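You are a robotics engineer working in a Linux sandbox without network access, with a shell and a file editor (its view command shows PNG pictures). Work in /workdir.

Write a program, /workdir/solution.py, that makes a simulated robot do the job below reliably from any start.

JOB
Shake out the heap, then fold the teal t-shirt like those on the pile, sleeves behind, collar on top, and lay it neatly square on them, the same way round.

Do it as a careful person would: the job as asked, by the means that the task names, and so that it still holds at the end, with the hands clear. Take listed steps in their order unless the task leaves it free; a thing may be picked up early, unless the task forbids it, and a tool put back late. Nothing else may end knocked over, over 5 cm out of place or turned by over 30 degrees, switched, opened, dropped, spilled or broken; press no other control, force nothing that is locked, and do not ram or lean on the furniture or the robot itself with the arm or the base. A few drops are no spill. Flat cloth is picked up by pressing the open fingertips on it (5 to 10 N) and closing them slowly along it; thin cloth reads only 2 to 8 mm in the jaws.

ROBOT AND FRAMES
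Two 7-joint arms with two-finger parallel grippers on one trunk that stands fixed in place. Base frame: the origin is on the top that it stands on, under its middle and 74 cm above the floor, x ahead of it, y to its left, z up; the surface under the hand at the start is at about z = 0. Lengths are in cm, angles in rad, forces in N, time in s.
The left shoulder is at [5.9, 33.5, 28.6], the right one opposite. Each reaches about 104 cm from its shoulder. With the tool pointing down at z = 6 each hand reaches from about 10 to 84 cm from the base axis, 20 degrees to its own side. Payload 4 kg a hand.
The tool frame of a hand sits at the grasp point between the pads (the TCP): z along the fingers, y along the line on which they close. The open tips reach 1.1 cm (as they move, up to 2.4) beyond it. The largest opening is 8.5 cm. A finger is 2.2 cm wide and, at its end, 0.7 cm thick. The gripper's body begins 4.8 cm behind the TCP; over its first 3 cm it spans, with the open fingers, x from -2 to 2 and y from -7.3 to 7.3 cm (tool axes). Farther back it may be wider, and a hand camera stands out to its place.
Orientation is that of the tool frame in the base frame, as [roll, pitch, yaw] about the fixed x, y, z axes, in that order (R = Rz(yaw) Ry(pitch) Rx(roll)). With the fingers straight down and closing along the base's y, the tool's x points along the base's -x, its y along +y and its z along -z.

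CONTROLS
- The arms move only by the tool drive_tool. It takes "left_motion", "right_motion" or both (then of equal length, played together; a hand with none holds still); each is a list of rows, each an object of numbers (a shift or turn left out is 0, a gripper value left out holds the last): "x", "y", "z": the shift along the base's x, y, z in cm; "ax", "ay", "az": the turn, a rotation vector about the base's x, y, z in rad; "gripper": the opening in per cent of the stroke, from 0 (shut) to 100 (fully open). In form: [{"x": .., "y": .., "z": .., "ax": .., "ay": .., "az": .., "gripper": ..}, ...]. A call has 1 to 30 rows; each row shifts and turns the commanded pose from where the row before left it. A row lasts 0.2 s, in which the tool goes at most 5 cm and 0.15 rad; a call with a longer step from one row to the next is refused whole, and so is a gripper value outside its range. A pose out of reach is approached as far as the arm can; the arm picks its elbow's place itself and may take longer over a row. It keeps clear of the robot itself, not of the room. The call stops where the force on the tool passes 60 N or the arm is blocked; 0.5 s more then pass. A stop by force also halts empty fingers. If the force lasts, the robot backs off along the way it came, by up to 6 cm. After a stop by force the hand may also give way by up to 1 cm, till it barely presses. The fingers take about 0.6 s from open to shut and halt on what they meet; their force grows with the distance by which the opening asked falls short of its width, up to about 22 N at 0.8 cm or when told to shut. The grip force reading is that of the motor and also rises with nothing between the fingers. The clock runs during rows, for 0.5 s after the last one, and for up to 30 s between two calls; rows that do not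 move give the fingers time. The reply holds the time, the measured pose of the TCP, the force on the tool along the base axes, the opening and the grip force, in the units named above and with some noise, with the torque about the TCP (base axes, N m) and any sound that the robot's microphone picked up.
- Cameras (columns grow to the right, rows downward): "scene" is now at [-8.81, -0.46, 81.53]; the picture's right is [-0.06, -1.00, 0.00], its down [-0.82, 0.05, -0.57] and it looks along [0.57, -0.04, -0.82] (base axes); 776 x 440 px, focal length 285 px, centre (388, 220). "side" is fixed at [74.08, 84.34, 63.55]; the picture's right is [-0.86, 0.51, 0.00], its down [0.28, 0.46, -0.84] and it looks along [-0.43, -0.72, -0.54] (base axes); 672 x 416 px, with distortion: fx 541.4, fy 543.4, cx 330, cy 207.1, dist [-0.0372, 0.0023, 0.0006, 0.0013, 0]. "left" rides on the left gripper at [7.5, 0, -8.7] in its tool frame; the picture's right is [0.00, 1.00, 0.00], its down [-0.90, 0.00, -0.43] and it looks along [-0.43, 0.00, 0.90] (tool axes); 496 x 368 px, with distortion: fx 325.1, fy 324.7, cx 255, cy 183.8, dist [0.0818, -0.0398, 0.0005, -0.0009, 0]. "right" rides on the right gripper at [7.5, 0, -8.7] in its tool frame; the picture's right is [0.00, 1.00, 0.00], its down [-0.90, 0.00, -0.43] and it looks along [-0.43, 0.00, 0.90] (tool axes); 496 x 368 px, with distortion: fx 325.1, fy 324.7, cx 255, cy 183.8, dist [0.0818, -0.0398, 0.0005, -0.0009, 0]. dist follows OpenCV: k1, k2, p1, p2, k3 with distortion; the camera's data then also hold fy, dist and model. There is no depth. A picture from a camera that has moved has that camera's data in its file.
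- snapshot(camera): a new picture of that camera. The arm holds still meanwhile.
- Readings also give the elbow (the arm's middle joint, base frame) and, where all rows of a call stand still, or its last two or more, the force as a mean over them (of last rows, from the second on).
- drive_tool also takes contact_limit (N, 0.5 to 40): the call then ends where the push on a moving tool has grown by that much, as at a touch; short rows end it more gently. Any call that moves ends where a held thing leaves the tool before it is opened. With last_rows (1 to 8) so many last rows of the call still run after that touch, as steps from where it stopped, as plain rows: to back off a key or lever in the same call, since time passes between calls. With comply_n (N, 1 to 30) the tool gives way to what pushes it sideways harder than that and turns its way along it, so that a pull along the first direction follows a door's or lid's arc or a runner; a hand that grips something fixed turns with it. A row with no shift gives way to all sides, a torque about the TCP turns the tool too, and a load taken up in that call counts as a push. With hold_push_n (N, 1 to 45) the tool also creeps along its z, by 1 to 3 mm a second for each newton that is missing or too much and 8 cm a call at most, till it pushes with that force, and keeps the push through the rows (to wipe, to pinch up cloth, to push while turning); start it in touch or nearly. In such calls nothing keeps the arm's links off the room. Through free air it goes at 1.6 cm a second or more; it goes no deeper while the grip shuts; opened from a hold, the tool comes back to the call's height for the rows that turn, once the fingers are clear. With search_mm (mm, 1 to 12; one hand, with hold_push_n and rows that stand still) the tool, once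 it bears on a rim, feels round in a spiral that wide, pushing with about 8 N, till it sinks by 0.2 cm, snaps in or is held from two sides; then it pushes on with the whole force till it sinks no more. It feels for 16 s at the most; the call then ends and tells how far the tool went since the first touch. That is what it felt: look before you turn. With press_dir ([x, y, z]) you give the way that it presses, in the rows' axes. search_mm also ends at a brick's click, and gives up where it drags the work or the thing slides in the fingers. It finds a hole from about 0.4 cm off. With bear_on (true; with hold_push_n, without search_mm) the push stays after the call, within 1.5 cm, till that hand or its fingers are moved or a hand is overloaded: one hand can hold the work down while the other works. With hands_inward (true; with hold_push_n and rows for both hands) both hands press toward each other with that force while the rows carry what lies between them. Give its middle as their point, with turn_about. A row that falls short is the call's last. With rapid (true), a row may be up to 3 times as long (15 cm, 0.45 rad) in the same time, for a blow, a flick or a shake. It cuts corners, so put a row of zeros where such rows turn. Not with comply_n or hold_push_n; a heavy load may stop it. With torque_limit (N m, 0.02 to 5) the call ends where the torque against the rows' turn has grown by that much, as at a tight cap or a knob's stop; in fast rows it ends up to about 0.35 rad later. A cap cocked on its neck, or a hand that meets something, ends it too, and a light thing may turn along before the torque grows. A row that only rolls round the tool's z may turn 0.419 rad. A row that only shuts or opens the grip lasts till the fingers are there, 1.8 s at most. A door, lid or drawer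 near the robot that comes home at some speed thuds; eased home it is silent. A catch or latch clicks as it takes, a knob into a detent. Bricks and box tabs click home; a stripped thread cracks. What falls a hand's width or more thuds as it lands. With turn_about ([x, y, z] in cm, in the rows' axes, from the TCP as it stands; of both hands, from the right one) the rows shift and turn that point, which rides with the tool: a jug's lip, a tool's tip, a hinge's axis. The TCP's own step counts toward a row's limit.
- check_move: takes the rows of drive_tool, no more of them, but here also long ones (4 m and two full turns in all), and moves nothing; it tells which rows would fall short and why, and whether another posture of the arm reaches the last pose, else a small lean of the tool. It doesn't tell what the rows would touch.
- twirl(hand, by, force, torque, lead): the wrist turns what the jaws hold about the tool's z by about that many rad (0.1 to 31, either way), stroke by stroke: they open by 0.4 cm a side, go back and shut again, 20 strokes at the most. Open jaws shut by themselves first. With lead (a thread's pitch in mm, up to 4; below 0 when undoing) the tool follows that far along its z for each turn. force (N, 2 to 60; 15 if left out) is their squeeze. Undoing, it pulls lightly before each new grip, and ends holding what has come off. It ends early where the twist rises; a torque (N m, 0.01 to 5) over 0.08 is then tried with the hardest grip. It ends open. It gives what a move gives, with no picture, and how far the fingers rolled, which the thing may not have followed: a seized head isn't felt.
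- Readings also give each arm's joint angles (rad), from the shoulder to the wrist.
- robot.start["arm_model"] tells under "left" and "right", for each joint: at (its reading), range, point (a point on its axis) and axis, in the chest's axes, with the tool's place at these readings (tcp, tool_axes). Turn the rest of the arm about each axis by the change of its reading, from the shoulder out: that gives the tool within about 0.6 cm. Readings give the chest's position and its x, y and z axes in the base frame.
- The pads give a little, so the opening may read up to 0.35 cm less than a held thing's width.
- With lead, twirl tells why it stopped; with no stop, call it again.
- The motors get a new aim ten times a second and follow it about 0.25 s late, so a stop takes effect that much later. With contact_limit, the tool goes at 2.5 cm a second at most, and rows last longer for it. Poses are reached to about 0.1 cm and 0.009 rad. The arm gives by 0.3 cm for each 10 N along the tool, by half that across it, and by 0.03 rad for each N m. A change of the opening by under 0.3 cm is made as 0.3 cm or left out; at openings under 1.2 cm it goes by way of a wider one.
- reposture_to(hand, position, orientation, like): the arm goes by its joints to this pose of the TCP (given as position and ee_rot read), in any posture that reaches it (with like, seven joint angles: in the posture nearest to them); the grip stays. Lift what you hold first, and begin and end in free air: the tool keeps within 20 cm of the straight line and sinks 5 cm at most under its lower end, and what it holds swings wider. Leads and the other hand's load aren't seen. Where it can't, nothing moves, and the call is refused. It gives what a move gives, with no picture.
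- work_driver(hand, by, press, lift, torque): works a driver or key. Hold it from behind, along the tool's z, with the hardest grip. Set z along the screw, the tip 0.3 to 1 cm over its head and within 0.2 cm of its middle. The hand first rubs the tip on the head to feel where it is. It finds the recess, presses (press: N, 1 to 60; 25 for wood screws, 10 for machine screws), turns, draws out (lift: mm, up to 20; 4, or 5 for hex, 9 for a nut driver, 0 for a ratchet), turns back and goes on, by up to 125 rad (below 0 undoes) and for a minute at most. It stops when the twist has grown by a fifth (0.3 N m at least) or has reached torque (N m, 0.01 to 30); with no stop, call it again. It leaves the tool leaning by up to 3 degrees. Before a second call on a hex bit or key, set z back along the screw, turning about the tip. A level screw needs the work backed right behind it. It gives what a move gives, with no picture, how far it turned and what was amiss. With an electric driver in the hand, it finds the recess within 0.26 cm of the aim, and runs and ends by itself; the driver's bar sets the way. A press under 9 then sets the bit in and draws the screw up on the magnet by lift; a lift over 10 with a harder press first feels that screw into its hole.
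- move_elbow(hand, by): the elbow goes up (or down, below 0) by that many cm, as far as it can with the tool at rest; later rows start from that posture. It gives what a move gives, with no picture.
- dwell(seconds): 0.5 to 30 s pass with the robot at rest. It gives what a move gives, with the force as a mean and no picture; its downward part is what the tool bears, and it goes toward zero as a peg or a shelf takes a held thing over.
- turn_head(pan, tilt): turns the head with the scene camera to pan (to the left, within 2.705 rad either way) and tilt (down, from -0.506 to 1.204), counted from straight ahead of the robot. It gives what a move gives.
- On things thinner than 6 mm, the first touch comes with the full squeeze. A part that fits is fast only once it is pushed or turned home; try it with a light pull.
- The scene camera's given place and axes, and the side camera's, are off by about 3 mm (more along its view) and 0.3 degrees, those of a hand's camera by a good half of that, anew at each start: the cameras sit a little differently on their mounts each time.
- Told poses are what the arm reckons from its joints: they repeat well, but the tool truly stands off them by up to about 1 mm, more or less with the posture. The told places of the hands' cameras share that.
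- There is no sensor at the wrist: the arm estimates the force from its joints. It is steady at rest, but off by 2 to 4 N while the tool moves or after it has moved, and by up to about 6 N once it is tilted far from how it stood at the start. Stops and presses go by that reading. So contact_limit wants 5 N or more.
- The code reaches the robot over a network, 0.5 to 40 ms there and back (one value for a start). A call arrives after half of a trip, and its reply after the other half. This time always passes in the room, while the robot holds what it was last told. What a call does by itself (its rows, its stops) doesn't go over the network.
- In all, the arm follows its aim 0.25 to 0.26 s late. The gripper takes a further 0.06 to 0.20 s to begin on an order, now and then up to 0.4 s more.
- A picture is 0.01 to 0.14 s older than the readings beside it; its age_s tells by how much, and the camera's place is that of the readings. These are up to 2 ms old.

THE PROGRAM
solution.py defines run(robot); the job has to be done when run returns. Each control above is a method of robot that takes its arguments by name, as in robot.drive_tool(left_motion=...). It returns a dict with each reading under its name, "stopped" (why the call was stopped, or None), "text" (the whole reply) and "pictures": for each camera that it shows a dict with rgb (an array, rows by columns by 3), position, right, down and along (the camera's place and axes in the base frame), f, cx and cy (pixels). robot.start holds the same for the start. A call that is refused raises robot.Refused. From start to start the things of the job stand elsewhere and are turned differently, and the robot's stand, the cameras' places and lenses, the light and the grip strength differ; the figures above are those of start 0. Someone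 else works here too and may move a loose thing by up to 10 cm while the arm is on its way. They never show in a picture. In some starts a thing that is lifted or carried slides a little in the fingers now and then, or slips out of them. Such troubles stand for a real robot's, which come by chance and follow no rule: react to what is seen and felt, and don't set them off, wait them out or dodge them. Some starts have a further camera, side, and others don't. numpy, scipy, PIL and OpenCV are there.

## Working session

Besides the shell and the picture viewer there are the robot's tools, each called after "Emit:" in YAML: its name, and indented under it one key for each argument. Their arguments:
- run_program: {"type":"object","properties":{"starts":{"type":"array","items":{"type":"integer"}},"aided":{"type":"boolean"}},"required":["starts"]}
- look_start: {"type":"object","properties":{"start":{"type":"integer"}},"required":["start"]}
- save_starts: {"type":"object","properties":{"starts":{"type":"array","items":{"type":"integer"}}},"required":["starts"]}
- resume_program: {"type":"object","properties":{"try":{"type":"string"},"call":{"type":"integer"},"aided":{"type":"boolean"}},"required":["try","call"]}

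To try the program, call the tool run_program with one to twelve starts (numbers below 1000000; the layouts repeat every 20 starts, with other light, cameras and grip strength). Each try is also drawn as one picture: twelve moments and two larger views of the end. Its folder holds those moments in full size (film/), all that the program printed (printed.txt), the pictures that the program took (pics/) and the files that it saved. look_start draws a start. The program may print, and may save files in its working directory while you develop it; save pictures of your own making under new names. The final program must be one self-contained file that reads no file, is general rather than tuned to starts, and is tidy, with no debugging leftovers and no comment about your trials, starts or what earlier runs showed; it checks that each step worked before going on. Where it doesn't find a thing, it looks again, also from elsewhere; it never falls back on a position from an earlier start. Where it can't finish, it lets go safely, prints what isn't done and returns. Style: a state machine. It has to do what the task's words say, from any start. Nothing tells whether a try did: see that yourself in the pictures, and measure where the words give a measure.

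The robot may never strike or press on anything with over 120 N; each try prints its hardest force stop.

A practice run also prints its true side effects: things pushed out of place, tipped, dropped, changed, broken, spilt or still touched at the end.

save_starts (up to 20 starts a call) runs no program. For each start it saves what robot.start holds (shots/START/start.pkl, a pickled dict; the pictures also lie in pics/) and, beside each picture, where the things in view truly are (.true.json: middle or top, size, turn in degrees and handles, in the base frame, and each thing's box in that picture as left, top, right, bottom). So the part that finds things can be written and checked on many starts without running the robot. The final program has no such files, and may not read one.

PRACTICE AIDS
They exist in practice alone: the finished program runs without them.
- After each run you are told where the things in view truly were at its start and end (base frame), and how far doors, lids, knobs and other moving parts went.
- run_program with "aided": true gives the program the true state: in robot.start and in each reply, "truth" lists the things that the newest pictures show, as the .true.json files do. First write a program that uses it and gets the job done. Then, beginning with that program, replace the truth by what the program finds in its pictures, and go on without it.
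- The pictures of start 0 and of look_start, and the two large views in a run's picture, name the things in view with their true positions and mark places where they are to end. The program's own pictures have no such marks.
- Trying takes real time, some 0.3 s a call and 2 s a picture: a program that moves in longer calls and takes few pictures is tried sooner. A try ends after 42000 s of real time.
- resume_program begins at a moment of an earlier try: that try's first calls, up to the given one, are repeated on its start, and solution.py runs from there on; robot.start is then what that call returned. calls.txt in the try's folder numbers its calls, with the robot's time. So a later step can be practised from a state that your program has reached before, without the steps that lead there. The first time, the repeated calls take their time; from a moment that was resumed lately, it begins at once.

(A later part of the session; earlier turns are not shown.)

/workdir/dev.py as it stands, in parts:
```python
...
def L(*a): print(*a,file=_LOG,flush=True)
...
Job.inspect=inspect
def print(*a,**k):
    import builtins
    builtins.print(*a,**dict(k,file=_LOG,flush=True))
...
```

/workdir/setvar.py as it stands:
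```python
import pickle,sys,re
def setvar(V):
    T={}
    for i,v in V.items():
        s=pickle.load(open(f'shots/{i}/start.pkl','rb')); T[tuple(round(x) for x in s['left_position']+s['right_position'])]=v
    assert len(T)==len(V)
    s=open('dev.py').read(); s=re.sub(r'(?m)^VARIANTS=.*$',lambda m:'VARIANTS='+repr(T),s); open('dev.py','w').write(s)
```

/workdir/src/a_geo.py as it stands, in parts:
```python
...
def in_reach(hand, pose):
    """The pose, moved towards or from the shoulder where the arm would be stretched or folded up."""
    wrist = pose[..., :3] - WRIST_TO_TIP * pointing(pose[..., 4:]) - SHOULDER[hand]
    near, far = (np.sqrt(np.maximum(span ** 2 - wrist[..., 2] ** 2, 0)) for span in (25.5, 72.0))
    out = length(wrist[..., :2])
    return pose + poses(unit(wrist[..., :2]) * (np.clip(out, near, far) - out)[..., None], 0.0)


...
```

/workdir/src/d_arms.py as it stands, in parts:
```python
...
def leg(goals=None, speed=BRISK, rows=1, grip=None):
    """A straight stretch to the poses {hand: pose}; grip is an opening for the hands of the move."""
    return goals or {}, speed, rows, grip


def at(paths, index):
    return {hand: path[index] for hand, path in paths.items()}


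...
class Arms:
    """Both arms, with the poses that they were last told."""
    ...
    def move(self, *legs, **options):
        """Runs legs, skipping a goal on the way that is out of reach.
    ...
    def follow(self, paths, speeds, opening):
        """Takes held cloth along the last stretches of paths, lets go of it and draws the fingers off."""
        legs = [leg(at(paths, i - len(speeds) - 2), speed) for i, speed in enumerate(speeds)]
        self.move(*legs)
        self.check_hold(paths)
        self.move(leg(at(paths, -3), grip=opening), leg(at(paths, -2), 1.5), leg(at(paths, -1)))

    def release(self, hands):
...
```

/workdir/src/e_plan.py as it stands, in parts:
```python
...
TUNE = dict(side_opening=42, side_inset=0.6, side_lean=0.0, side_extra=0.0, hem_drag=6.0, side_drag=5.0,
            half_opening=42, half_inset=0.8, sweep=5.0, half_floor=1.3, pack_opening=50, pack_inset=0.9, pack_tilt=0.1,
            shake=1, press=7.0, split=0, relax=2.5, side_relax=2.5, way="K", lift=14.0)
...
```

```bash
cd /workdir && cat src/f_job.py
```

```text
# ---------------------------------------------------------------- the job

HEAD = dict(pan=0.0, tilt=1.0)
MOST_STEPS, MOST_SECONDS = 70, 900.0
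FULL_STRETCH = 47.0          # a shirt drawn out this far lies between two opposite corners
HEAP_AREA = 450.0            # a shirt this small is heaped so high that only its near rim is seen in its true place
DOWN, UNKNOWN, UP = 1, 0, -1         # how the shirt's front lies
SHOW = np.array([44.0, 0.0])         # where the head camera sees the hanging shirt


class GiveUp(Exception):
    """The job cannot be finished."""


class Pile:
    """The folded shirts on their board, as measured from above."""

    def __init__(self, middle, collar, size, top, emblem):
        self.middle, self.collar, self.size, self.top, self.emblem = middle, collar, size, top, emblem
        self.frame = Frame(middle + (size[0] / 2 - MIDDLE[1]) * direction(collar), collar + np.pi)

    def footprint(self, margin):
        corners = np.array([[1, 1], [1, -1], [-1, -1], [-1, 1]]) * (self.size / 2 + margin)
        return self.middle + turned(corners, self.collar)

    def body(self):
        return np.r_[at_height(self.footprint(1.0), 0.0), at_height(self.footprint(0.8), self.top)]


def emblem_near(view, place, radius):
    """The middle of the whole yellow emblem nearest to a place, or None."""
    found = []
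    for part in blobs(morph(view.yellow, cv2.MORPH_CLOSE, 0.25), 18):
        ring = morph(part, cv2.MORPH_DILATE, 1.5) & ~morph(part, cv2.MORPH_DILATE, 0.75)
        middle = PLACES[part].mean(0)
        if view.teal[ring].mean() > 0.6 and view.seen[ring].all() and length(middle - place) < radius:
            found.append(middle)
    return min(found, key=lambda middle: length(middle - place), default=None)


def cloth_in(view, least_area=60):
    cloth = morph(view.teal, cv2.MORPH_OPEN, 0.25)
    cloth |= view.yellow & morph(cloth, cv2.MORPH_CLOSE, 2.5)
    return blobs(morph(cloth, cv2.MORPH_CLOSE, 0.5), least_area)


class Job:
    """A state machine: each state is a method that returns the next one."""

    def __init__(self, robot):
        self.robot, self.arms, self.matcher = robot, Arms(robot), Matcher()
        self.table = self.pile = self.planner = None
        self.shirt = self.view = self.frame = self.plan = None
        self.grips = []              # where the shirt was last let go
        self.face = UNKNOWN
        self.history = []

    def run(self):
        state = self.survey
        while state is not None:
            late = len(self.history) >= MOST_STEPS or self.arms.reading["clock"] > MOST_SECONDS
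            if late and state != self.let_go:
                raise GiveUp("too many attempts")
            self.history.append(state.__name__)
            try:
                state = state()
            except (Setback, self.robot.Refused) as setback:
                print(f"{self.history[-1]}: {setback}")
                state = self.let_go

    # ---- looking

    def survey(self):
        """Finds the table and the pile, and plans the use of the table."""
        self.robot.turn_head(**HEAD)
        self.arms.park()
        view = View([self.arms.picture("scene")], 0.0)
        self.table = find_table(view)
        if self.table is None:
            raise Setback("the table is not in view")
        wood = is_wood(view.colour) & view.seen & self.table & morph(view.teal, cv2.MORPH_DILATE, 4.0)
        parts = [part for part in cloth_in(view) if (part & self.table).any()]
        if not parts:
            raise Setback("no shirt is in view")
        part = max(parts, key=lambda part: area(wood & ~part & morph(part, cv2.MORPH_DILATE, 4.0)))
        self.pile = self.measure_pile(0.95 * PLACES[part].mean(0))
        self.planner = Planner(self.table, self.pile)
        return self.inspect

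    def measure_pile(self, place):
        """Measures the pile from two places above it."""
        hand, picture = self.arms.overhead(place + 16.0 * direction(np.arange(8) * np.pi / 4), heights=[50])
        here, other = self.arms.pose[hand], HANDS[hand == "left"]
        beside = [shifted(here, 15.0 * direction(here[3] + turn)) for turn in (-1.6, 1.6)]
        self.arms.move(leg({hand: max(beside, key=lambda p: ease({hand: p[None], other: PARKED[other][None]}))}, FAST))
        pictures, sights = [self.arms.picture(hand), picture], []
        for picture in pictures:
            emblem = emblem_near(View([picture], 0.0), place, 25.0)
            if emblem is None:
                raise Setback("the pile is not where it seemed to be")
            sights.append((emblem, (picture["position"][:2] - emblem) / picture["position"][2]))
        apart, closing = sights[0][0] - sights[1][0], sights[1][1] - sights[0][1]
        top = float(apart @ closing / (closing @ closing))
        emblem = sights[1][0] + top * sights[1][1]
        view = View(pictures[1:], top - 0.6)
        part = next((part for part in cloth_in(view, 300) if sample(part, emblem)), None)
        if part is None or not 1.0 < top < 15.0:
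            raise Setback("the pile cannot be measured")
        middle, angle, size = rectangle(filled(hull(outline(part))))
        quarter = max(range(4), key=lambda k: direction(angle + k * np.pi / 2) @ (middle - emblem))
        return Pile(middle, angle + quarter * np.pi / 2, size[::-1] if quarter % 2 else size, top, emblem)

    def watch_pile(self):
        """Parks the hands, and measures the pile anew where its emblem has moved."""
        self.arms.park()
        for camera in (HANDS[int(self.pile.middle[1] < 0)], "scene"):
            emblem = emblem_near(View([self.arms.picture(camera)], self.pile.top), self.pile.emblem, 12.0)
            if emblem is not None:
                break
        if emblem is not None and length(emblem - self.pile.emblem) > 1.5:
            pile = self.measure_pile(self.pile.middle + emblem - self.pile.emblem)
            if np.abs(pile.size - self.pile.size).max() < 2.0:
                self.pile, self.planner = pile, Planner(self.table, pile)
            self.arms.park()

    def see_shirt(self, pictures, height):
        self.view = View([without(picture, self.pile.body()) for picture in pictures], height)
        near = morph(self.table, cv2.MORPH_DILATE, 2.0)
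        parts = [part for part in cloth_in(self.view) if area(part & near) > 0.5 * area(part)]
        self.shirt = parts[0] if parts else None
        return self.shirt is not None

    def look_down(self, part, level, heights=()):
        """The shirt's shape, seen from straight above a part of the pattern."""
        if not self.see_shirt([self.arms.overhead(self.frame.to_table(part))[1]], level):
            raise Setback("the shirt is not where it was left")
        shape = Shape(self.shirt, self.frame, heights)
        self.frame = shape.frame
        return shape

    def inspect(self):
        """Looks at the shirt on the table and chooses how to open it further."""
        self.watch_pile()
        if not self.see_shirt([self.arms.picture("scene")], 0.6):
            raise Setback("the shirt is not in view")
        if "shake" in self.history and area(self.shirt) > 0.45 * cv2.contourArea(PATTERN.astype(np.float32)):
            flat = self.matcher.fit(self.shirt, self.view.seen, True)[0]
            folded = self.matcher.fit(self.shirt, self.view.seen, False)[0]
            printed = area(self.view.yellow & morph(self.shirt, cv2.MORPH_ERODE, 2.0)) > 10
            if flat.overlap > 0.84:
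                self.face = UP if printed else DOWN if self.face == UNKNOWN else self.face
                shape = Shape(self.shirt, flat.frame, TORSO)
                if self.face == DOWN and self.lies_flat(shape):
                    self.frame = shape.frame
                    return self.fold_first_side
            fit = flat if flat.overlap > 0.86 else folded
            ways = [(BY_SIDE, self.spread), (BY_HEM, self.smooth)]
            if self.face != UP and not printed and self.history[-4::2] != ["smooth"] * 2:
                ways.reverse()
            for hold, state in ways if self.history[-6::2] != ["spread"] * 3 else ways[1:]:
                self.plan = self.plan_hang(fit, hold)
                if self.plan:
                    return state
        if self.history[-2] == "shake" and longest_way(self.shirt)[1] > FULL_STRETCH:
            return self.stretch
        return self.shake

    def corner(self, fit, point, radius):
        """A corner of the hem or of a cuff as the outline shows it, or None."""
        outward = on_side(unit([1.0, 0.1] if point[1] else [1.0, -1.0]), np.sign(point[0]))
        return corner_near(outline(self.shirt), *fit.locate(point, outward), radius)

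    def lies_flat(self, shape):
        """Whether the shirt's body lies smooth, at its full size and where the hands can fold it."""
        hem, shoulders = shape.ends([-13, -7, 0, 7, 13])[0], shape.ends([-9, -7, 7, 9])[1]
        lengths, panel = shoulders - np.median(hem), filled(shape.frame.to_table(PANEL)) & self.shirt
        return (shape.widths().min() > 31.5 and np.ptp(hem) < 2.8 and lengths.mean() > 44.0 and lengths.min() > 42.5
                and creased(self.view, panel) < 0.03 and min(self.planner.folding_margins(shape.frame)) > -3.0)

    def plan_hang(self, fit, hold):
        """The best paths by which to hang the shirt up and the hand at the hold's first corner, or None."""
        options = []
        for side in (1, -1) if fit.overlap > 0.82 else ():
            grips, doubt, line = [], 0.0, hold.axes(side)[1]
            for point, inset in zip(on_side(hold.corners, side), on_side(hold.insets, side)):
                corner = self.corner(fit, point, 6.5)
                if corner is not None and (fit.cover(point) < -2.5 or abs(fit.beyond_fold(point)) < 3.5):
                    place, (along, inset) = fit.locate(point, [line, inset])
                    grips.append(poses(corner + inset, 0.0, heading_of(along)))
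                    doubt += length(place - corner)
            if len(grips) < 2:
                continue
            for margin, paths, first in self.ways_to_hang(grips, hold.span - 5.0, hold.depth + 7.0):
                lays = [self.planner.flat_lay(hold, at(paths, -1), first, face)[0]
                        for face in ([side * self.face] if self.face else [1, -1])]
                options.append((min(margin, 1.0) + np.mean(lays) - 0.3 * doubt, paths, first))
        return max(options, key=lambda option: option[0])[1:] if options else None

    def ways_to_hang(self, grips, span, height):
        """Paths from two pinches to the shirt hanging across in front of the robot, for either hand first."""
        grips = np.array(grips)
        line = grips[1, :2] - grips[0, :2]
        span = min(span, length(line) + 4.0)
        for first in HANDS:
            goal = np.pi / 2 * (-1 if first == "left" else 1)
            turn = wrap(goal - heading_of(line))
            hanging = poses(SHOW + np.outer([-0.5, 0.5], span * direction(goal)), height,
                            grips[:, 3] + wrap(heading_of(line) - grips[:, 3]) + turn)
            tracks = carried(grips, hanging, [0.0, 0.0, 0.5, 1.0])
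            tracks[..., 2] = [0.0, 6.0, 0.6 * height, height]
            for margin, paths in each_way(tracks, first):
                margin = min(margin, 10 * (2.0 - abs(turn)))
                if margin > -2.0:
                    yield margin, self.arms.unwound(paths), first

    # ---- opening the shirt

    def shake(self):
        """Takes the shirt by one end, shakes it and draws it out over the table."""
        way, _ = longest_way(self.shirt)
        ways = [way, -way, *direction(np.arange(12) * np.pi / 6)]
        middle, options = PLACES[self.shirt].mean(0), []
        for tip, outward in (tip_of(self.shirt, way) for way in ways):
            worth = min(length(tip - grip) for grip in self.grips or [middle])
            if area(self.shirt) < HEAP_AREA:
                worth -= 0.3 * length(tip)
            for (hand, other), flip in itertools.product((HANDS, HANDS[::-1]), (0.0, np.pi)):
                grip = poses(tip - 1.8 * outward, 0.0, heading_of(outward) + flip)
                grip[3] = azimuth(hand, grip) + wrap(grip[3] - azimuth(hand, grip))
                margin = min(ease({hand: grip[None], other: PARKED[other][None]}),
                             sample(self.planner.room, grip[:2]) + 2.0)
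                options.append((worth + 5 * min(margin - 1.0, 0.0) + 0.05 * margin, hand, grip))
        _, hand, grip = max(options, key=lambda option: option[0])
        self.grips, self.face = [grip[:2]], UNKNOWN
        self.arms.pinch({hand: grip}, 55, hover=1.6)
        self.draw_out(hand)
        return self.inspect

    def draw_out(self, hand):
        """Shakes the shirt that one hand holds and draws it out over the table."""
        path, here = self.planner.lane(hand), self.arms.pose[hand]
        high = {hand: reaching(hand, poses(0.5 * (path[0, :2] + path[2, :2]), 66.0, path[1, 3]))}
        self.arms.move(leg({hand: in_reach(hand, shifted(here, z=max(18.0 - here[2], 0.0)))}, FAST),
                       leg(high, FAST), *shaking(high, 2, 10.0), leg({hand: path[0]}, FAST))
        self.arms.check_hold([hand])
        self.arms.follow({hand: path}, [7.0] * 4, 70)
        self.grips = [path[-3, :2]]

    def hang(self, paths, slack, opening, hover, relax=1.5, strokes=1):
        """Pinches the shirt with both hands, lifts it, pulls it just taut and shakes it."""
        def apart(by):
            line = unit(self.arms.pose["left"][:2] - self.arms.pose["right"][:2])
            return {hand: shifted(self.arms.pose[hand], sign * by / 2 * line) for hand, sign in zip(HANDS, (1, -1))}

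        self.arms.pinch(at(paths, 0), opening, hover)
        self.arms.move(leg(at(paths, 1)), leg(at(paths, 2), FAST), leg(at(paths, 3), FAST))
        self.arms.check_hold(HANDS)
        self.arms.move(leg(apart(slack), 0.5), contact_limit=6.0)
        self.arms.check_hold(HANDS)
        eased = apart(-relax)
        self.arms.move(leg(eased), *shaking(eased, strokes, 7.0), leg(rows=1))
        self.arms.check_hold(HANDS)

    def lay(self, paths):
        """Carries the hanging shirt to the start of the paths and lays it along them."""
        way = carried(*(np.array([pair[hand] for hand in HANDS]) for pair in (self.arms.pose, at(paths, 0))), [0.5, 1])
        self.arms.move(*[leg(dict(zip(HANDS, way[:, i]))) for i in (0, 1)], leg(rows=1))
        self.arms.follow(paths, [BRISK, BRISK, BRISK, STEADY], 45)
        self.grips = [path[-3, :2] for path in paths.values()]

    def stretch(self):
        """Lifts the drawn-out shirt by both ends and lays it down, which leaves it folded just once."""
        way, _ = longest_way(self.shirt)
        grips = []
        for sign in (-1, 1):
            tip, outward = tip_of(self.shirt, sign * way)
            grips.append(poses(tip - 2.2 * outward, 0.0, heading_of(sign * outward)))
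        chord = length(grips[1][:2] - grips[0][:2])
        options = [(min(margin, 1.0) + self.planner.sheet_lay(at(paths, -1))[0], paths)
                   for margin, paths, _ in self.ways_to_hang(grips, chord - 2.0, 44.0)]
        if not options:
            return self.shake
        self.hang(max(options, key=lambda option: option[0])[1], max(60.0 - chord, 6.0), 50, 1.2)
        self.lay(self.planner.sheet_lay(self.arms.pose)[1])
        return self.inspect

    def hang_and_lay(self, hold):
        """Hangs the shirt up open, looks for its print and lays it flat, face down if the arms can."""
        paths, first = self.plan
        self.face = UNKNOWN
        self.hang(paths, 10.0, 44, 0.8, *((TUNE["relax"], 0) if hold is BY_HEM else (TUNE["side_relax"], TUNE["shake"])))
        start, end = self.arms.pose[first], self.arms.pose[HANDS[first == "left"]]
        line = unit(end[:2] - start[:2])
        along, depth = np.meshgrid(np.arange(4, length(end[:2] - start[:2]), CELL), np.arange(8, 40, CELL))
        colour, seen = resample(self.arms.picture("scene"), at_height(start[:2] + along[..., None] * line, start[2] - depth))
        near_side = left_of(line) * np.sign(-left_of(line) @ start[:2])
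        shows_print = area(is_yellow(colour) & seen & morph(is_teal(colour), cv2.MORPH_CLOSE, 3.0)) > 4.0
        side = hold.side_for(line, near_side if shows_print else -near_side)
        down, up = (self.planner.flat_lay(hold, self.arms.pose, first, s) for s in (side, -side))
        face = DOWN if down[0] > min(up[0] - 2.0, -4.5) else UP
        self.lay(down[1] if face == DOWN else up[1])
        self.face = face
        return self.inspect

    def spread(self):
        """Opens the shirt by the hem and the cuff of one side, which lets either face be laid down."""
        return self.hang_and_lay(BY_SIDE)

    def smooth(self):
        """Hangs the shirt by its hem and lays it down smooth."""
        return self.hang_and_lay(BY_HEM)

    # ---- folding

    def fold(self, tracks_for, lean, opening):
        """Runs the easiest version of a fold and lets go."""
        options = [both_hands(self.frame.tracks(tracks_for(angle)), first)
                   for angle in (lean, lean / 2, 0.0) for first in HANDS]
        paths = self.arms.unwound(max(options, key=lambda option: min(option[0], 0.5))[1])
        self.arms.pinch(at(paths, 0), opening)
        self.arms.follow(paths, [BRISK] * 5 + [STEADY], 38)

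    def fold_side(self, shape, side, creases):
        """Folds a side over along a line that is so far from the middle at the hem and at the sleeve."""
        corner = corner_near(self.frame.to_pattern(outline(self.shirt)), on_side(HEM, side), unit([side, -1.0]), 6.0)
        if corner is None:
            raise Setback("a corner of the hem is not flat")
        starts = [corner + [-side * TUNE["side_inset"], 1.5], shape.sleeve(side)]
        self.fold(lambda lean: side_fold_tracks(side, lean, starts, creases), TUNE["side_lean"], TUNE["side_opening"])

    def fold_first_side(self):
        """Folds one side with its sleeve onto the back."""
        shape = self.look_down(dotted(PATTERN), 0.4, TORSO)
        self.fold_side(shape, 1, [self.pile.size[1] / 2] * 2)
        return self.fold_second_side

    def fold_second_side(self):
        """Folds the other side, so that the shirt gets the width of those on the pile."""
        shape = self.look_down(dotted(np.minimum(PATTERN, [12, 99])), 0.5)
        heights, half = np.arange(4.0, 40.0, 2.0), self.pile.size[1] / 2
        first = np.polyval(np.polyfit(heights, shape.reach(0, 1, heights), 1), [1.5, 35.0])
        if np.abs(first - half).max() > 4.0:
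            raise Setback("the first side is not folded straight")
        self.fold_side(shape, -1, half - np.clip(first - half, -1.5, 1.5))
        return self.fold_half

    def fold_half(self):
        """Folds the shirt in half."""
        sign = way_sign()
        shape = self.look_down(dotted(np.clip(PATTERN, [-12, -9], [12, 99])), 0.6, np.arange(4.0, 40.0, 2.0))
        widths = shape.widths()
        if np.abs(widths - self.pile.size[1]).max() > 5.0:
            raise Setback("the sides are not folded straight")
        spacing = (widths[-3:] if sign > 0 else widths[:3]).mean() / 2 - 1.8
        top = shape.ends([-7, -6, 6, 7])[1].mean()
        crease = top - self.pile.size[0] - (2.8 if sign > 0 else 0.7)
        edges = shape.ends([spacing, -spacing])[int(sign > 0)]
        self.fold(lambda _: half_fold_tracks(sign, edges, crease, spacing), 0.0, TUNE["half_opening"])
        return self.stack

    def stack(self):
        """Takes the folded shirt by its fold and draws it up onto the pile."""
        sign = way_sign()
        self.watch_pile()
        low = -4.0 if sign > 0 else 19.0
        shape = self.look_down(dotted(np.array([[-13, low], [13, low], [13, low + 28], [-13, low + 28]])), 1.0,
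                               low + np.arange(8.0, 22.0, 2.0))
        ends = shape.ends([GRIP_SPACING, -GRIP_SPACING])
        size = np.diff(np.percentile(shape.points[:, 1], [0.5, 99.5]))[0]
        end = (size + self.pile.size[0]) / 2 - gathered(TUNE["pack_opening"], TUNE["pack_inset"])
        lifting, options = self.frame.tracks(lifting_tracks(sign, ends[int(sign > 0)])), []
        for leans in LEANS:
            towing = self.pile.frame.tracks(towing_tracks(sign, self.pile.top, end, leans))
            towing[..., 3] = lifting[0, 0, 3] + wrap(towing[0, 0, 3] - lifting[0, 0, 3])
            between = carried(lifting[:, -1], towing[:, 0], [0.5])
            between[..., 2] = np.maximum(lifting[:, -1:, 2], towing[:, :1, 2])
            margin, paths = both_hands(np.concatenate([lifting, between, towing], 1), self.planner.first)
            options.append((min(margin, 1.0) - 0.5 * sum(leans), paths))
        paths = self.arms.unwound(max(options, key=lambda option: option[0])[1])
        count = len(paths["left"])
        self.arms.pinch(at(paths, 0), TUNE["pack_opening"], 1.3)
        if sign < 0:
            self.arms.move(*[leg(at(paths, i), STEADY) for i in range(1, 4)])
        self.arms.move(*[leg(at(paths, i), STEADY) for i in range(1 if sign > 0 else 4, count - 6)])
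        self.arms.check_hold(HANDS)
        self.arms.follow(paths, [STEADY] * 4, 40)
        return self.check_stack

    def check_stack(self):
        self.arms.overhead(self.pile.footprint(4.0))
        self.arms.park()
        self.arms.picture("scene")
        return None

    # ---- after a setback

    def let_go(self):
        """Puts down whatever is still held and clears the hands."""
        self.arms.settle(HANDS)
        lifted = [hand for hand in HANDS if self.arms.holds(hand) and self.arms.pose[hand][2] > 8.0]
        try:
            if lifted and self.history[-2] != "let_go":
                other = HANDS[lifted[0] == "left"]
                self.arms.release([other])
                self.arms.travel({other: PARKED[other]})
                self.face = UNKNOWN
                self.draw_out(lifted[0])
        finally:
            self.arms.release(HANDS)
        return self.inspect if self.planner else self.survey


def run(robot):
    job = Job(robot)
    try:
        job.run()
    except GiveUp as reason:
        print(f"The shirt is not folded and on the pile: {reason}.")
```

```bash
cd /workdir && (time FLAT="[39,1,128]" FACE=1 TUNE="dict(way='K',split=1)" python3 mock.py 3 1) 2>&1 | tail -8 | cut -c1-200; python3 lg.py mock_3_1 | cut -c1-220 | head -70; cat lg.py; sed -n 1,200p mock.py | cut -c1-220
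```

```text
IK short 37 left [ 67.7 -21.2   4.1] 0.18 [ 0.67  1.54  0.11  0.03 -0.22  1.45 -1.38]

real	0m16.848s
user	0m16.412s
sys	0m0.638s
VARIANT {}
0 SURVEY | pile [29.0, 39.9] collar -48.0 [24.9, 22.0] top 4.6 emblem [-3.3, 0.1]
7 INSPECT | shirt area 1703 long 55.4 | fits ['c0.08 o0.99 e0', 'c5.11 o0.78 e56'] [38.9, 0.8] 128.3 | fits ['c0.08 o0.99 e0', 'c0.08 o0.99 e0', 'c0.08 o0.99 e0', 'c0.08 o0.99 e1'] [38.9, 0.9] 127.9 | flat? True w 33.9 h
10 FOLD_FIRST_SIDE | shirt area 1697 long 55.0 | sides [17.0, 17.0, 17.1, 17.0, 21.7, 27.1, 21.4] [-17.2, -17.1, -17.1, -17.0, -21.3, -26.7, -21.6] ends [[0.1, 0.1, -0.0, -0.0, 0.1], [44.7, 45.7, 44.1, 45.2, 44.8]] frame
19 FOLD_SECOND_SIDE | shirt area 1288 long 51.1 | sides [10.7, 11.1, 10.7, 10.4, 9.8, 9.9, 9.5] [-16.7, -16.7, -16.7, -16.8, -21.0, -26.1, -21.3] ends [[0.1, 0.1, -0.0, 0.1, 0.1], [44.5, 45.4, 43.7, 44.9, 44.6]] frame [3
28 FOLD_HALF | shirt area 930 long 48.1 | sides [10.2, 11.0, 10.6, 10.6, 10.3, 10.3, 10.2] [-10.3, -10.8, -10.9, -10.7, -10.5, -10.2, -10.0] ends [[0.2, 0.1, -0.0, -0.1, -0.1], [44.1, 45.2, 43.6, 44.2, 44.3]] frame [38.6
37 STACK | shirt area 556 long 33.1 | sides [10.3, 10.9, 12.2, 0.0, 0.0, 0.0, 0.0] [-11.5, -11.1, -11.7, 0.0, 0.0, 0.0, 0.0] ends [[-9.1, -9.3, -9.4, -11.5, -7.3], [17.6, 16.5, 16.2, 16.2, 16.0]] frame [38.0, 0.1] 132.3 
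51 CHECK_STACK
END shake survey inspect fold_first_side fold_second_side fold_half stack check_stack
import sys,re
# lg.py run [level] [from] [to]: 0 = states and notes, 1 = + moves compact
d=sys.argv[1]; lv=int(sys.argv[2]) if len(sys.argv)>2 else 0
a,b=(int(sys.argv[3]),int(sys.argv[4])) if len(sys.argv)>3 else (0,9999)
n=0; out=[]
for l in open(f'runs/{d}/log.txt'):
    l=l.rstrip(); m=re.match(r'  (\d+) ',l)
    if m: n=int(m[1])
    if not a<=n<=b: continue
    if m:
        if ' snap ' in l:
            if lv>=2: out.append(l)
            continue
        if lv<1:
            if not re.search(r'q7=\S+ ?$',l): out.append('  STOP '+str(n)+' '+l.split('q7=')[-1][4:90])
            continue
        l=re.sub(r' \d+s clk','',l); l=re.sub(r"[\[\]',]",'',l); l=re.sub(r'(w\d+\.\d\d)\d+',r'\1',l); l=l.replace(' F0.0 0.0 0.0','').replace('drive ','')
        if lv<2: l=re.sub(r' q3=\S+ q7=\S+','',l)
    if l.startswith('STATE'): l=f'{n} {l[6:].upper()}'
    if 'TEXT' in l: l=l[:160]
    out.append(l)
print('\n'.join(out) if lv else re.sub(r'\n  +',' | ','\n'.join(out)))
import pickle,sys,os,json,runpy,numpy as np,cv2
sys.path.insert(0,'/workdir')
from kin import *
import vis
from scipy.spatial import Delaunay
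HALF=np.array([[17,0],[17,26.5],[20.6,25.2],[27.5,33],[16.3,41.8],[6.5,45.5],[2.5,44]]); PAT=np.r_[HALF,HALF[::-1]*[-1,1]]
FLAT=eval(os.environ.get('FLAT','None'))
class Cloth:
    def __init__(s,c,seed,FLAT=None):
        rim=np.concatenate([np.linspace(a,b,int(np.linalg.norm(b-a)/2)+1,endpoint=False) for a,b in zip(PAT,np.roll(PAT,-1,0))])
        ins=lambda p:cv2.pointPolygonTest(PAT.astype(np.float32),(float(p[0]),float(p[1])),True)
        g=[(u+(j%2),v) for j,v in enumerate(np.arange(0,46,1.75)) for u in np.arange(-28,28,2.)]
        s.uv=np.r_[rim,[p for p in g if ins(p)>1.0]]; t=Delaunay(s.uv).simplices; s.t=np.array([k for k in t if ins(s.uv[k].mean(0))>0.05])
        e=np.unique(np.sort(np.r_[s.t[:,:2],s.t[:,1:],s.t[:,::2]],1),axis=0); D=np.linalg.norm(s.uv[:,None]-s.uv,axis=2)
        b=np.argwhere(np.triu((D>3.2)&(D<3.7))); s.e=np.r_[e,b]; s.k=np.r_[np.ones(len(e)),np.full(len(b),0.004)]; s.l=D[s.e[:,0],s.e[:,1]]; s.D=D
        r=np.random.RandomState(seed); s.x=np.c_[s.uv-[0,23],np.full(len(s.uv),.3)]
        for i in range(0 if FLAT else 4):
            a=r.rand()*6.28; n=np.array([np.cos(a),np.sin(a),0]); s.x-=np.r_[s.x.mean(0)[:2],0]; d=s.x@n-r.rand()*4; m=d>0; s.x[m]-=2*d[m,None]*n; s.x[m,2]+=.01
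        s.x[:,:2]+=c[:2]-s.x[:,:2].mean(0)
        if FLAT: a=np.radians(FLAT[2]-90); s.x[:,:2]=(s.uv-[0,23])@np.array([[np.cos(a),np.sin(a)],[-np.sin(a),np.cos(a)]])+FLAT[:2]
        s.v=np.zeros_like(s.x); s.held={}; s.order=r.rand(len(s.x))*0; s.time=0
        import scipy.sparse as sp
        n=len(s.e); s.G=sp.csr_matrix((np.r_[np.ones(n),-np.ones(n)],(np.r_[np.arange(n),np.arange(n)],np.r_[s.e[:,0],s.e[:,1]]))); s.GT=s.G.T.tocsr()
    def step(s,tips0,tips1,floor):
        if not s.held and np.abs(s.v).max()<1: return
        N=100; dt=.2/N
        for i in range(N):
            s.v[:,2]-=981*dt; s.v*=0.992; p=s.x+s.v*dt
            for it in range(3):
                for h,(idx,off) in s.held.items(): p[idx]=tips0[h][0]+(tips1[h][0]-tips0[h][0])*(i+1)/N+off@tips1[h][1].T
                d=s.G@p; L=np.sqrt((d*d).sum(1))+1e-9; p-=s.GT@(d*(s.k*(L-s.l)/L*0.25)[:,None])
            fl=floor(p); pen=fl-p[:,2]; m=(pen>0)&(s.x[:,2]>fl-1); dxy=(p-s.x)[m,:2]; n=np.linalg.norm(dxy,axis=1)+1e-9
            p[m,:2]-=dxy*np.minimum(1,0.9*pen[m]/n)[:,None]; p[m,2]=fl[m]
            s.v=(p-s.x)/dt; s.x=p
        s.time+=.2; s.order[s.x[:,2]>floor(s.x)+.7]=s.time
class R:
    class Refused(Exception): pass
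    def __init__(s,i,seed):
        s.start=pickle.load(open(f'/workdir/shots/{i}/start.pkl','rb')); T=json.load(open(f'/workdir/shots/{i}/pics/000_scene.true.json'))['things']
        s.s=dict(s.start,text=''); s.arm={h:Arm(s.start['arm_model'][h],np.array(s.start['chest position'])) for h in('left','right')}
        s.c=Cloth(np.array(T[0]['centre']),seed); s.pc=np.array(T[1]['centre'][:2]); s.pa=np.radians(T[1]['yaw']+90); s.cams=s.start['pictures']; s.n=0
        s.table=np.array([[81,-7],[23,-63],[-65,26],[-7,82.]]) if i==6 else np.array([[83,10],[-5,-78],[-65,-18],[23,70.]])
        s.turn_head(0,1); s.ax=np.array([[np.cos(s.pa),np.sin(s.pa)],[-np.sin(s.pa),np.cos(s.pa)]])
    def floor(s,p):
        q=np.abs((p[:,:2]-s.pc)@s.ax.T); return np.where((q[:,0]<12.2)&(q[:,1]<10.7),5.2,0.3)
    def pose(s,h): return np.array(s.s[h+'_position']),Rot.from_euler('xyz',s.s[h+'_ee_rot']).as_matrix()
    def tips(s): return {h:(s.pose(h)[0]+2.4*s.pose(h)[1][:,2],s.pose(h)[1]) for h in('left','right')}
    def drive_tool(s,left_motion=None,right_motion=None,rapid=False,contact_limit=None,hold_push_n=None,**k):
        M={h:m for h,m in(('left',left_motion),('right',right_motion)) if m}; n=len(next(iter(M.values()))); assert n<=30 and all(len(m)==n for m in M.values()); s.s['stopped']=None
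        json.dumps(M)
        for i in range(n):
            t0=s.tips()
            for h,rows in M.items():
                r=rows[i]; p,Rm=s.pose(h); q=np.array(s.s[h+'_joint angles'])
                d=np.array([r.get(a,0) for a in 'xyz']); w=np.array([r.get('a'+a,0) for a in 'xyz'])
                assert np.linalg.norm(d)<=(15 if rapid else 5) and np.linalg.norm(w)<=(.45 if rapid else .15)
                p=p+d; Rm=rotv(w)@Rm
                if hold_push_n: p[2]=(s.floor(p[None])[0]+0.1)-2.4*Rm[2,2]
                q0=q.copy(); q0[2]=0; q,e=s.arm[h].ik(p,Rm,q,q0=q0)
                if e>0.02: print('IK short',s.n,h,p.round(1),round(e,2),q.round(2))
                s.s[h+'_position']=p.tolist(); s.s[h+'_ee_rot']=Rot.from_matrix(Rm).as_euler('xyz').tolist(); s.s[h+'_joint angles']=q.tolist(); s.s[h+'_elbow']=s.arm[h].fk(q)[2][3].tolist()
                if 'gripper' in r:
                    assert 0<=r['gripper']<=100
                    if r['gripper']==0 and h not in s.c.held and s.s[h+'_grip_width']>0:
                        l=(s.c.x-(p+2.4*Rm[:,2]))@Rm; idx=np.where((np.abs(l[:,0])<1.6)&(np.abs(l[:,1])<2.2)&(np.abs(l[:,2])<2.5))[0]
                        s.s[h+'_grip_width']=0.4 if len(idx) else 0
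                        if len(idx):
                            d=s.c.x[idx]-s.c.x.mean(0); far=l[idx,1]*np.sign(l[:,1].mean()); off=np.c_[l[idx,0],np.zeros(len(idx)),-(far.max()-far)*0.8-0.3]; s.c.held[h]=(idx,off)
                    elif r['gripper']>0: s.c.held.pop(h,None); s.s[h+'_grip_width']=r['gripper']*.085
            s.c.step(t0,s.tips(),s.floor); s.s['clock']+=.2
            if contact_limit and len(s.c.held)==2:
                a,b=[v[0] for v in s.c.held.values()]
                if (np.linalg.norm(s.c.x[a][:,None]-s.c.x[b],axis=2)-s.c.D[np.ix_(a,b)]).max()>1: s.s['stopped']='contact'; break
        for i in range(2): s.c.step(s.tips(),s.tips(),s.floor)
        s.s['clock']+=.5; s.n+=1; return dict(s.s)
    def snapshot(s,camera):
        c=dict(s.cams[camera]); s.n+=1; s.k=getattr(s,'k',0)+1
        if FLAT and s.k==5: s.c=Cloth(np.zeros(3),0,FLAT)
        if camera in('left','right'):
            p,Rm=s.pose(camera); c.update(position=p+Rm@[7.5,0,-8.7],right=Rm@[0,1,0],down=Rm@[-.902,0,-.432],along=Rm@[-.432,0,.902])
        im=np.zeros_like(c['rgb']); im[:]=(150,60,50)
        def poly(P,col):
            u,v=vis.project(dict(c,dist=None) if len(P)>30 else c,P)
            if u.min()>-9e3: cv2.fillPoly(im,[(np.c_[u,v]*16).astype(np.int32)],col,shift=4)
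        T=np.concatenate([np.linspace(a,b,10) for a,b in zip(s.table,np.roll(s.table,-1,0))]); T[:,0]=np.maximum(T[:,0],-20); T=np.c_[T,np.zeros(len(T))]
        u,v=vis.project(dict(c,dist=None),T); k=u>-9e3; cv2.fillConvexPoly(im,cv2.convexHull(np.c_[u,v][k].astype(np.int32)),(140,160,158))
        box=np.array([[1,1],[1,-1],[-1,-1],[-1,1.]]); W=lambda q,z:np.c_[s.pc+q@s.ax,np.full(len(q),z)]
        poly(W(box*[14.2,11.5],.8),(200,155,100))
        for z in np.arange(1,5,.5): poly(W(box*[12.2,10.7],z),(30,120,128))
        a=np.linspace(0,6.28,20); poly(W(np.c_[np.cos(a),np.sin(a)]*4-[3.4,0],4.6),(225,200,40))
        X=s.c.x[s.c.t]; U=s.c.uv[s.c.t]; nrm=np.cross(X[:,1]-X[:,0],X[:,2]-X[:,0]); sg=np.sign(np.cross(np.c_[U[:,1]-U[:,0],np.zeros(len(U))],np.c_[U[:,2]-U[:,0],np.zeros(len(U))])[:,2])
        front=(nrm*(c['position']-X[:,0])).sum(1)*sg<0; u,v=vis.project(c,X); ord_=np.argsort(X[:,:,2].mean(1).round(0)+1e-4*s.c.order[s.c.t].mean(1))
        for k in ord_:
            if u[k].min()>-9e3: cv2.fillConvexPoly(im,(np.c_[u[k],v[k]]*16).astype(np.int32),(225,200,40) if front[k] and np.linalg.norm(U[k].mean(0)-[0,30])<4 else ((35,135,140) if front[k] else (28,115,122)),shift=4)
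        c['rgb']=im; vis.save(f'pics/{s.n:03d}_{camera}.png',im); a={}; a['pictures']={camera:c}
        K=lambda p:s.c.x[np.argmin(np.linalg.norm(s.c.uv-p,axis=1))].round(1).tolist()
        a['truth']=[dict(name='teal t-shirt',own_corners=[K(p) for p in([17,0],[-17,0],[27.5,33],[-27.5,33])],neck=K([0,44]),lies_open=0,top_z=0)]; return a
    def turn_head(s,pan,tilt):
        c=dict(s.cams['scene']); f=np.array([np.cos(pan),np.sin(pan),0]); z=np.array([0,0,1.])
        c.update(position=np.array([-9.1,0,81.2]),right=np.cross(f,z),along=f*np.cos(tilt)-z*np.sin(tilt),down=-f*np.sin(tilt)-z*np.cos(tilt)); s.cams=dict(s.cams,scene=c); s.n+=1; return dict(s.s)
    def reposture_to(s,hand,position,orientation,like):
        q,e=s.arm[hand].ik(np.array(position),Rot.from_euler('xyz',orientation).as_matrix(),np.array(like)); print('reposture',hand,q.round(2),round(e,3))
        s.s[hand+'_position']=list(position); s.s[hand+'_ee_rot']=list(orientation); s.s[hand+'_joint angles']=q.tolist(); s.s[hand+'_elbow']=s.arm[hand].fk(q)[2][3].tolist(); s.s['clock']+=2; s.n+=1; return dict(s.s)
    def dwell(s,seconds): return dict(s.s)
if __name__=='__main__':
    d=f'/workdir/runs/mock_{sys.argv[1]}_{sys.argv[2]}'; os.system(f'rm -rf {d}; mkdir -p {d}/pics'); os.chdir(d)
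    runpy.run_path('/workdir/solution.py',init_globals=dict(PRE=['shake'] if FLAT else []))['run'](R(int(sys.argv[1]),int(sys.argv[2])))
```

```bash
cd /workdir && (FLAT="[39,1,128]" FACE=1 TUNE="dict(way='F',lift=14.0)" python3 mock.py 3 2 2>&1 | tail -4 | cut -c1-200 & FLAT="[39,1,128]" FACE=1 TUNE="dict(way='F',lift=25.0)" python3 mock.py 4 3 2>&1 | tail -4 | cut -c1-200; wait); for r in mock_3_1 mock_3_2 mock_4_3; do python3 lg.py $r | sed -E 's/sides .*frame/ /' | cut -c1-260 | tail -6; done
```

```text
10 FOLD_FIRST_SIDE | shirt area 1697 long 55.0 |   [39.0, 0.9] 128.2 | ease 11.9
19 FOLD_SECOND_SIDE | shirt area 1288 long 51.1 |   [39.0, 0.9] 128.2 | ease 3.3
28 FOLD_HALF | shirt area 930 long 48.1 |   [38.6, 0.6] 129.7 | ease -3.4
37 STACK | shirt area 556 long 33.1 |   [38.0, 0.1] 132.3 | ease 1.4
51 CHECK_STACK
END shake survey inspect fold_first_side fold_second_side fold_half stack check_stack
10 FOLD_FIRST_SIDE | shirt area 1697 long 55.0 |   [39.0, 0.9] 128.2 | ease 11.9
18 FOLD_SECOND_SIDE | shirt area 1289 long 51.1 |   [39.0, 0.9] 128.2 | ease 3.3
26 FOLD_HALF | shirt area 931 long 48.1 |   [38.6, 0.6] 129.8 | ease 4.2
34 STACK | shirt area 514 long 32.2 |   [38.5, 0.5] 129.0 | ease 1.4
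50 CHECK_STACK
END shake survey inspect fold_first_side fold_second_side fold_half stack check_stack
10 FOLD_FIRST_SIDE | shirt area 1691 long 55.2 |   [38.9, 1.1] 128.2 | ease 11.9
18 FOLD_SECOND_SIDE | shirt area 1293 long 51.1 |   [38.9, 1.1] 128.2 | ease 3.2
26 FOLD_HALF | shirt area 929 long 48.5 |   [38.5, 0.7] 129.8 | ease 4.2
34 STACK | shirt area 510 long 31.1 |   [38.2, 0.5] 127.4 | ease 1.4
50 CHECK_STACK
END shake survey inspect fold_first_side fold_second_side fold_half stack check_stack
```

```bash
cd /workdir && (python3 mock.py 5 1 2>&1 | tail -4 | cut -c1-200 & python3 mock.py 8 2 2>&1 | tail -4 | cut -c1-200; wait); for r in mock_5_1 mock_8_2; do python3 lg.py $r | sed -E 's/sides .*frame/ /; s/fits \[[^]]*\]//g' | cut -c1-230 | tail -14; done
```

```text
IK short 280 left [24.2 24.9  7.4] 0.12 [ 0.29  0.3  -0.15  2.53  0.17  0.26 -0.14]
IK short 280 left [24.3 25.1 10.4] 0.03 [ 0.29  0.17 -0.13  2.53  0.06  0.42 -0.  ]
IK short 327 left [ 70.2 -18.7   4. ] 0.23 [ 0.63  1.56  0.15  0.03 -0.25  1.48 -1.39]
IK short 327 left [ 71.1 -19.6   4.1] 0.34 [ 0.61  1.6   0.32  0.03 -0.42  1.55 -1.45]
223 SMOOTH | hang ease 4.7 | STOP 229 contact | first l side 1 -1.5 | first l side -1 -6.7 | lay -1.5 [39.0, -1.0] 135.0
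240 INSPECT | shirt area 1468 long 50.9 |  [39.6, -2.3] 135.0 |  [38.8, -3.8] 140.0 | flat? False w 31.9 hem 1.8 [41.8, 42.4, 42.3, 41.9] cr 0.0 m [9.5, 7.6, 3.5, 1.2, 12.2]
243 SMOOTH | hang ease 2.9 | STOP 249 contact | first l side 1 -1.5 | first l side -1 -6.7 | lay -1.5 [39.0, -1.0] 135.0
260 INSPECT | shirt area 1409 long 50.9 |  [37.4, -1.8] 139.6 |  [36.8, -3.1] 145.1
263 SPREAD | hang ease 4.3 | STOP 269 contact | first r side 1 -3.8 | first r side -1 0.1 | lay -3.8 [31.0, -1.0] 160.0
280 INSPECT | shirt area 1471 long 50.9 |  [28.5, -1.1] 164.6 |  [30.3, -1.3] 164.5 | flat? False w 26.6 hem 5.6 [41.3, 41.3, 40.1, 39.7] cr 0.0 m [-3.0, -1.4, -4.9, 3.1, 8.7]
283 SMOOTH | hang ease 4.7 | STOP 289 contact | first l side 1 -1.6 | first l side -1 -6.7 | lay -1.6 [39.0, -1.0] 135.0
300 INSPECT | shirt area 1513 long 50.7 |  [39.9, 0.0] 132.8 |  [41.5, 1.0] 127.6 | flat? True w 32.9 hem 0.4 [44.4, 45.2, 45.0, 44.2] cr 0.0 m [8.8, 5.3, 0.2, 1.3, 11.6]
303 FOLD_FIRST_SIDE | shirt area 1510 long 50.8 |   [40.1, 0.2] 131.9 | ease 10.3
311 FOLD_SECOND_SIDE | shirt area 1317 long 49.8 |   [40.1, 0.2] 131.9 | ease 5.3
319 FOLD_HALF | shirt area 919 long 48.0 |   [40.8, 0.8] 132.1 | ease -6.6
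327 STACK | shirt area 645 long 33.4 |   [42.1, 1.9] 125.5 | ease 1.0
340 CHECK_STACK
END survey inspect shake inspect stretch inspect shake inspect stretch inspect spread inspect spread inspect spread inspect spread inspect shake inspect stretch inspect spread inspect spread inspect smooth inspect smooth inspect s
123 SMOOTH | hang ease 4.1 | STOP 129 contact | first l side 1 -1.6 | first l side -1 -7.0 | lay -1.6 [39.0, -1.0] 135.0
140 INSPECT | shirt area 1379 long 52.8 |  [38.2, 0.4] 138.7 |  [40.3, 1.3] 131.4
143 SMOOTH | hang ease 5.2 | STOP 149 contact | first l side 1 -1.4 | first l side -1 -6.7 | lay -1.4 [39.0, -1.0] 135.0
160 INSPECT | shirt area 1437 long 52.0 |  [37.8, -1.7] 137.3 |  [39.0, -0.8] 130.2 | flat? False w 33.7 hem 0.2 [42.7, 43.1, 41.9, 41.0] cr 0.0 m [7.1, 6.5, 2.6, 1.2, 11.7]
163 SPREAD | hang ease 4.2 | STOP 169 contact | first r side -1 0.2 | first r side 1 -3.7 | lay 0.2 [33.0, -3.0] 140.0
180 INSPECT | shirt area 1504 long 55.6 |  [32.4, 0.0] 137.3 |  [31.8, 0.7] 136.9 | flat? False w 33.7 hem 0.3 [38.4, 39.1, 42.0, 42.1] cr 0.0 m [1.0, 1.9, -3.3, 1.2, 11.9]
183 SMOOTH | hang ease 5.3 | STOP 189 contact | first l side 1 -1.4 | first l side -1 -6.7 | lay -1.4 [39.0, -1.0] 135.0
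200 INSPECT | shirt area 1554 long 53.3 |  [37.2, 1.1] 133.5 |  [36.3, -0.0] 138.6 | flat? True w 33.9 hem 0.2 [44.6, 45.4, 45.3, 44.5] cr 0.0 m [6.1, 2.7, 2.1, 1.3, 11.1]
203 FOLD_FIRST_SIDE | shirt area 1555 long 53.8 |   [37.3, 1.2] 133.9 | ease 7.9
211 FOLD_SECOND_SIDE | shirt area 1338 long 51.8 |   [37.3, 1.2] 133.9 | ease 1.9
219 FOLD_HALF | shirt area 974 long 48.7 |   [38.2, 2.0] 131.0 | ease -1.1
227 STACK | shirt area 613 long 33.3 |   [29.3, -6.9] 153.9 | ease 0.1
240 CHECK_STACK
END survey inspect shake inspect stretch inspect shake inspect stretch inspect shake inspect stretch inspect spread inspect smooth inspect smooth inspect spread inspect smooth inspect fold_first_side fold_second_side fold_half sta
```

```bash
cd /workdir && python3 - <<'E'
s=open('src/d_arms.py').read()
old="""        self.move(leg(at(paths, -3), grip=opening), leg(at(paths, -2), 1.5), leg(at(paths, -1)))
"""
new="""        off, up = ({hand: in_reach(hand, path[i]) for hand, path in paths.items()} for i in (-2, -1))
        self.move(leg(at(paths, -3), grip=opening), leg(off, 1.5), leg(up))
"""
assert old in s
open('src/d_arms.py','w').write(s.replace(old,new))
s=open('dev.py').read()
old="def print(*a,**k):"
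new='''_pinch=Arms.pinch; _BAD=[0]
def _pn(s,*a,**k):
    try: return _pinch(s,*a,**k)
    except Setback:
        _BAD[0]+=1
        if _BAD[0]>=2 and TUNE['split']: TUNE['split']=0; L('  DEV: split off')
        raise
Arms.pinch=_pn
def print(*a,**k):'''
open('dev.py','w').write(s.replace(old,new,1))
from setvar import setvar
setvar({
0:dict(way='K',split=1),
1:dict(way='K',split=0,side_relax=3.5,side_drag=6.),
2:dict(way='K',split=1,sweep=3.,half_floor=0.8,side_drag=3.),
3:dict(way='K',split=0,pack_tilt=0.4,side_relax=3.5,side_drag=3.),
4:dict(way='K',split=1,pack_opening=62,pack_inset=1.5,side_drag=6.),
5:dict(way='K',split=0,half_opening=50,half_inset=1.3,lift=11.),
7:dict(way='F',split=1,lift=14.),
8:dict(way='F',split=0,lift=14.,side_relax=3.5,side_drag=6.,pack_tilt=0.4),
9:dict(way='F',split=1,lift=25.,side_drag=3.),
10:dict(way='F',split=0,lift=25.,side_relax=3.5,side_drag=3.),
11:dict(way='F',split=1,lift=25.,pack_opening=62,pack_inset=1.5,side_drag=6.),
12:dict(way='K',split=0,sweep=6.5,half_floor=1.8),
})
E
./mk.sh dev.py && FLAT="[39,1,128]" FACE=1 python3 mock.py 3 1 2>&1 | tail -3 | cut -c1-200; python3 lg.py mock_3_1 | tail -2 | cut -c1-200; cp -r src src_013
```

```text
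47 CHECK_STACK
END shake survey inspect fold_first_side fold_second_side fold_half stack check_stack
```

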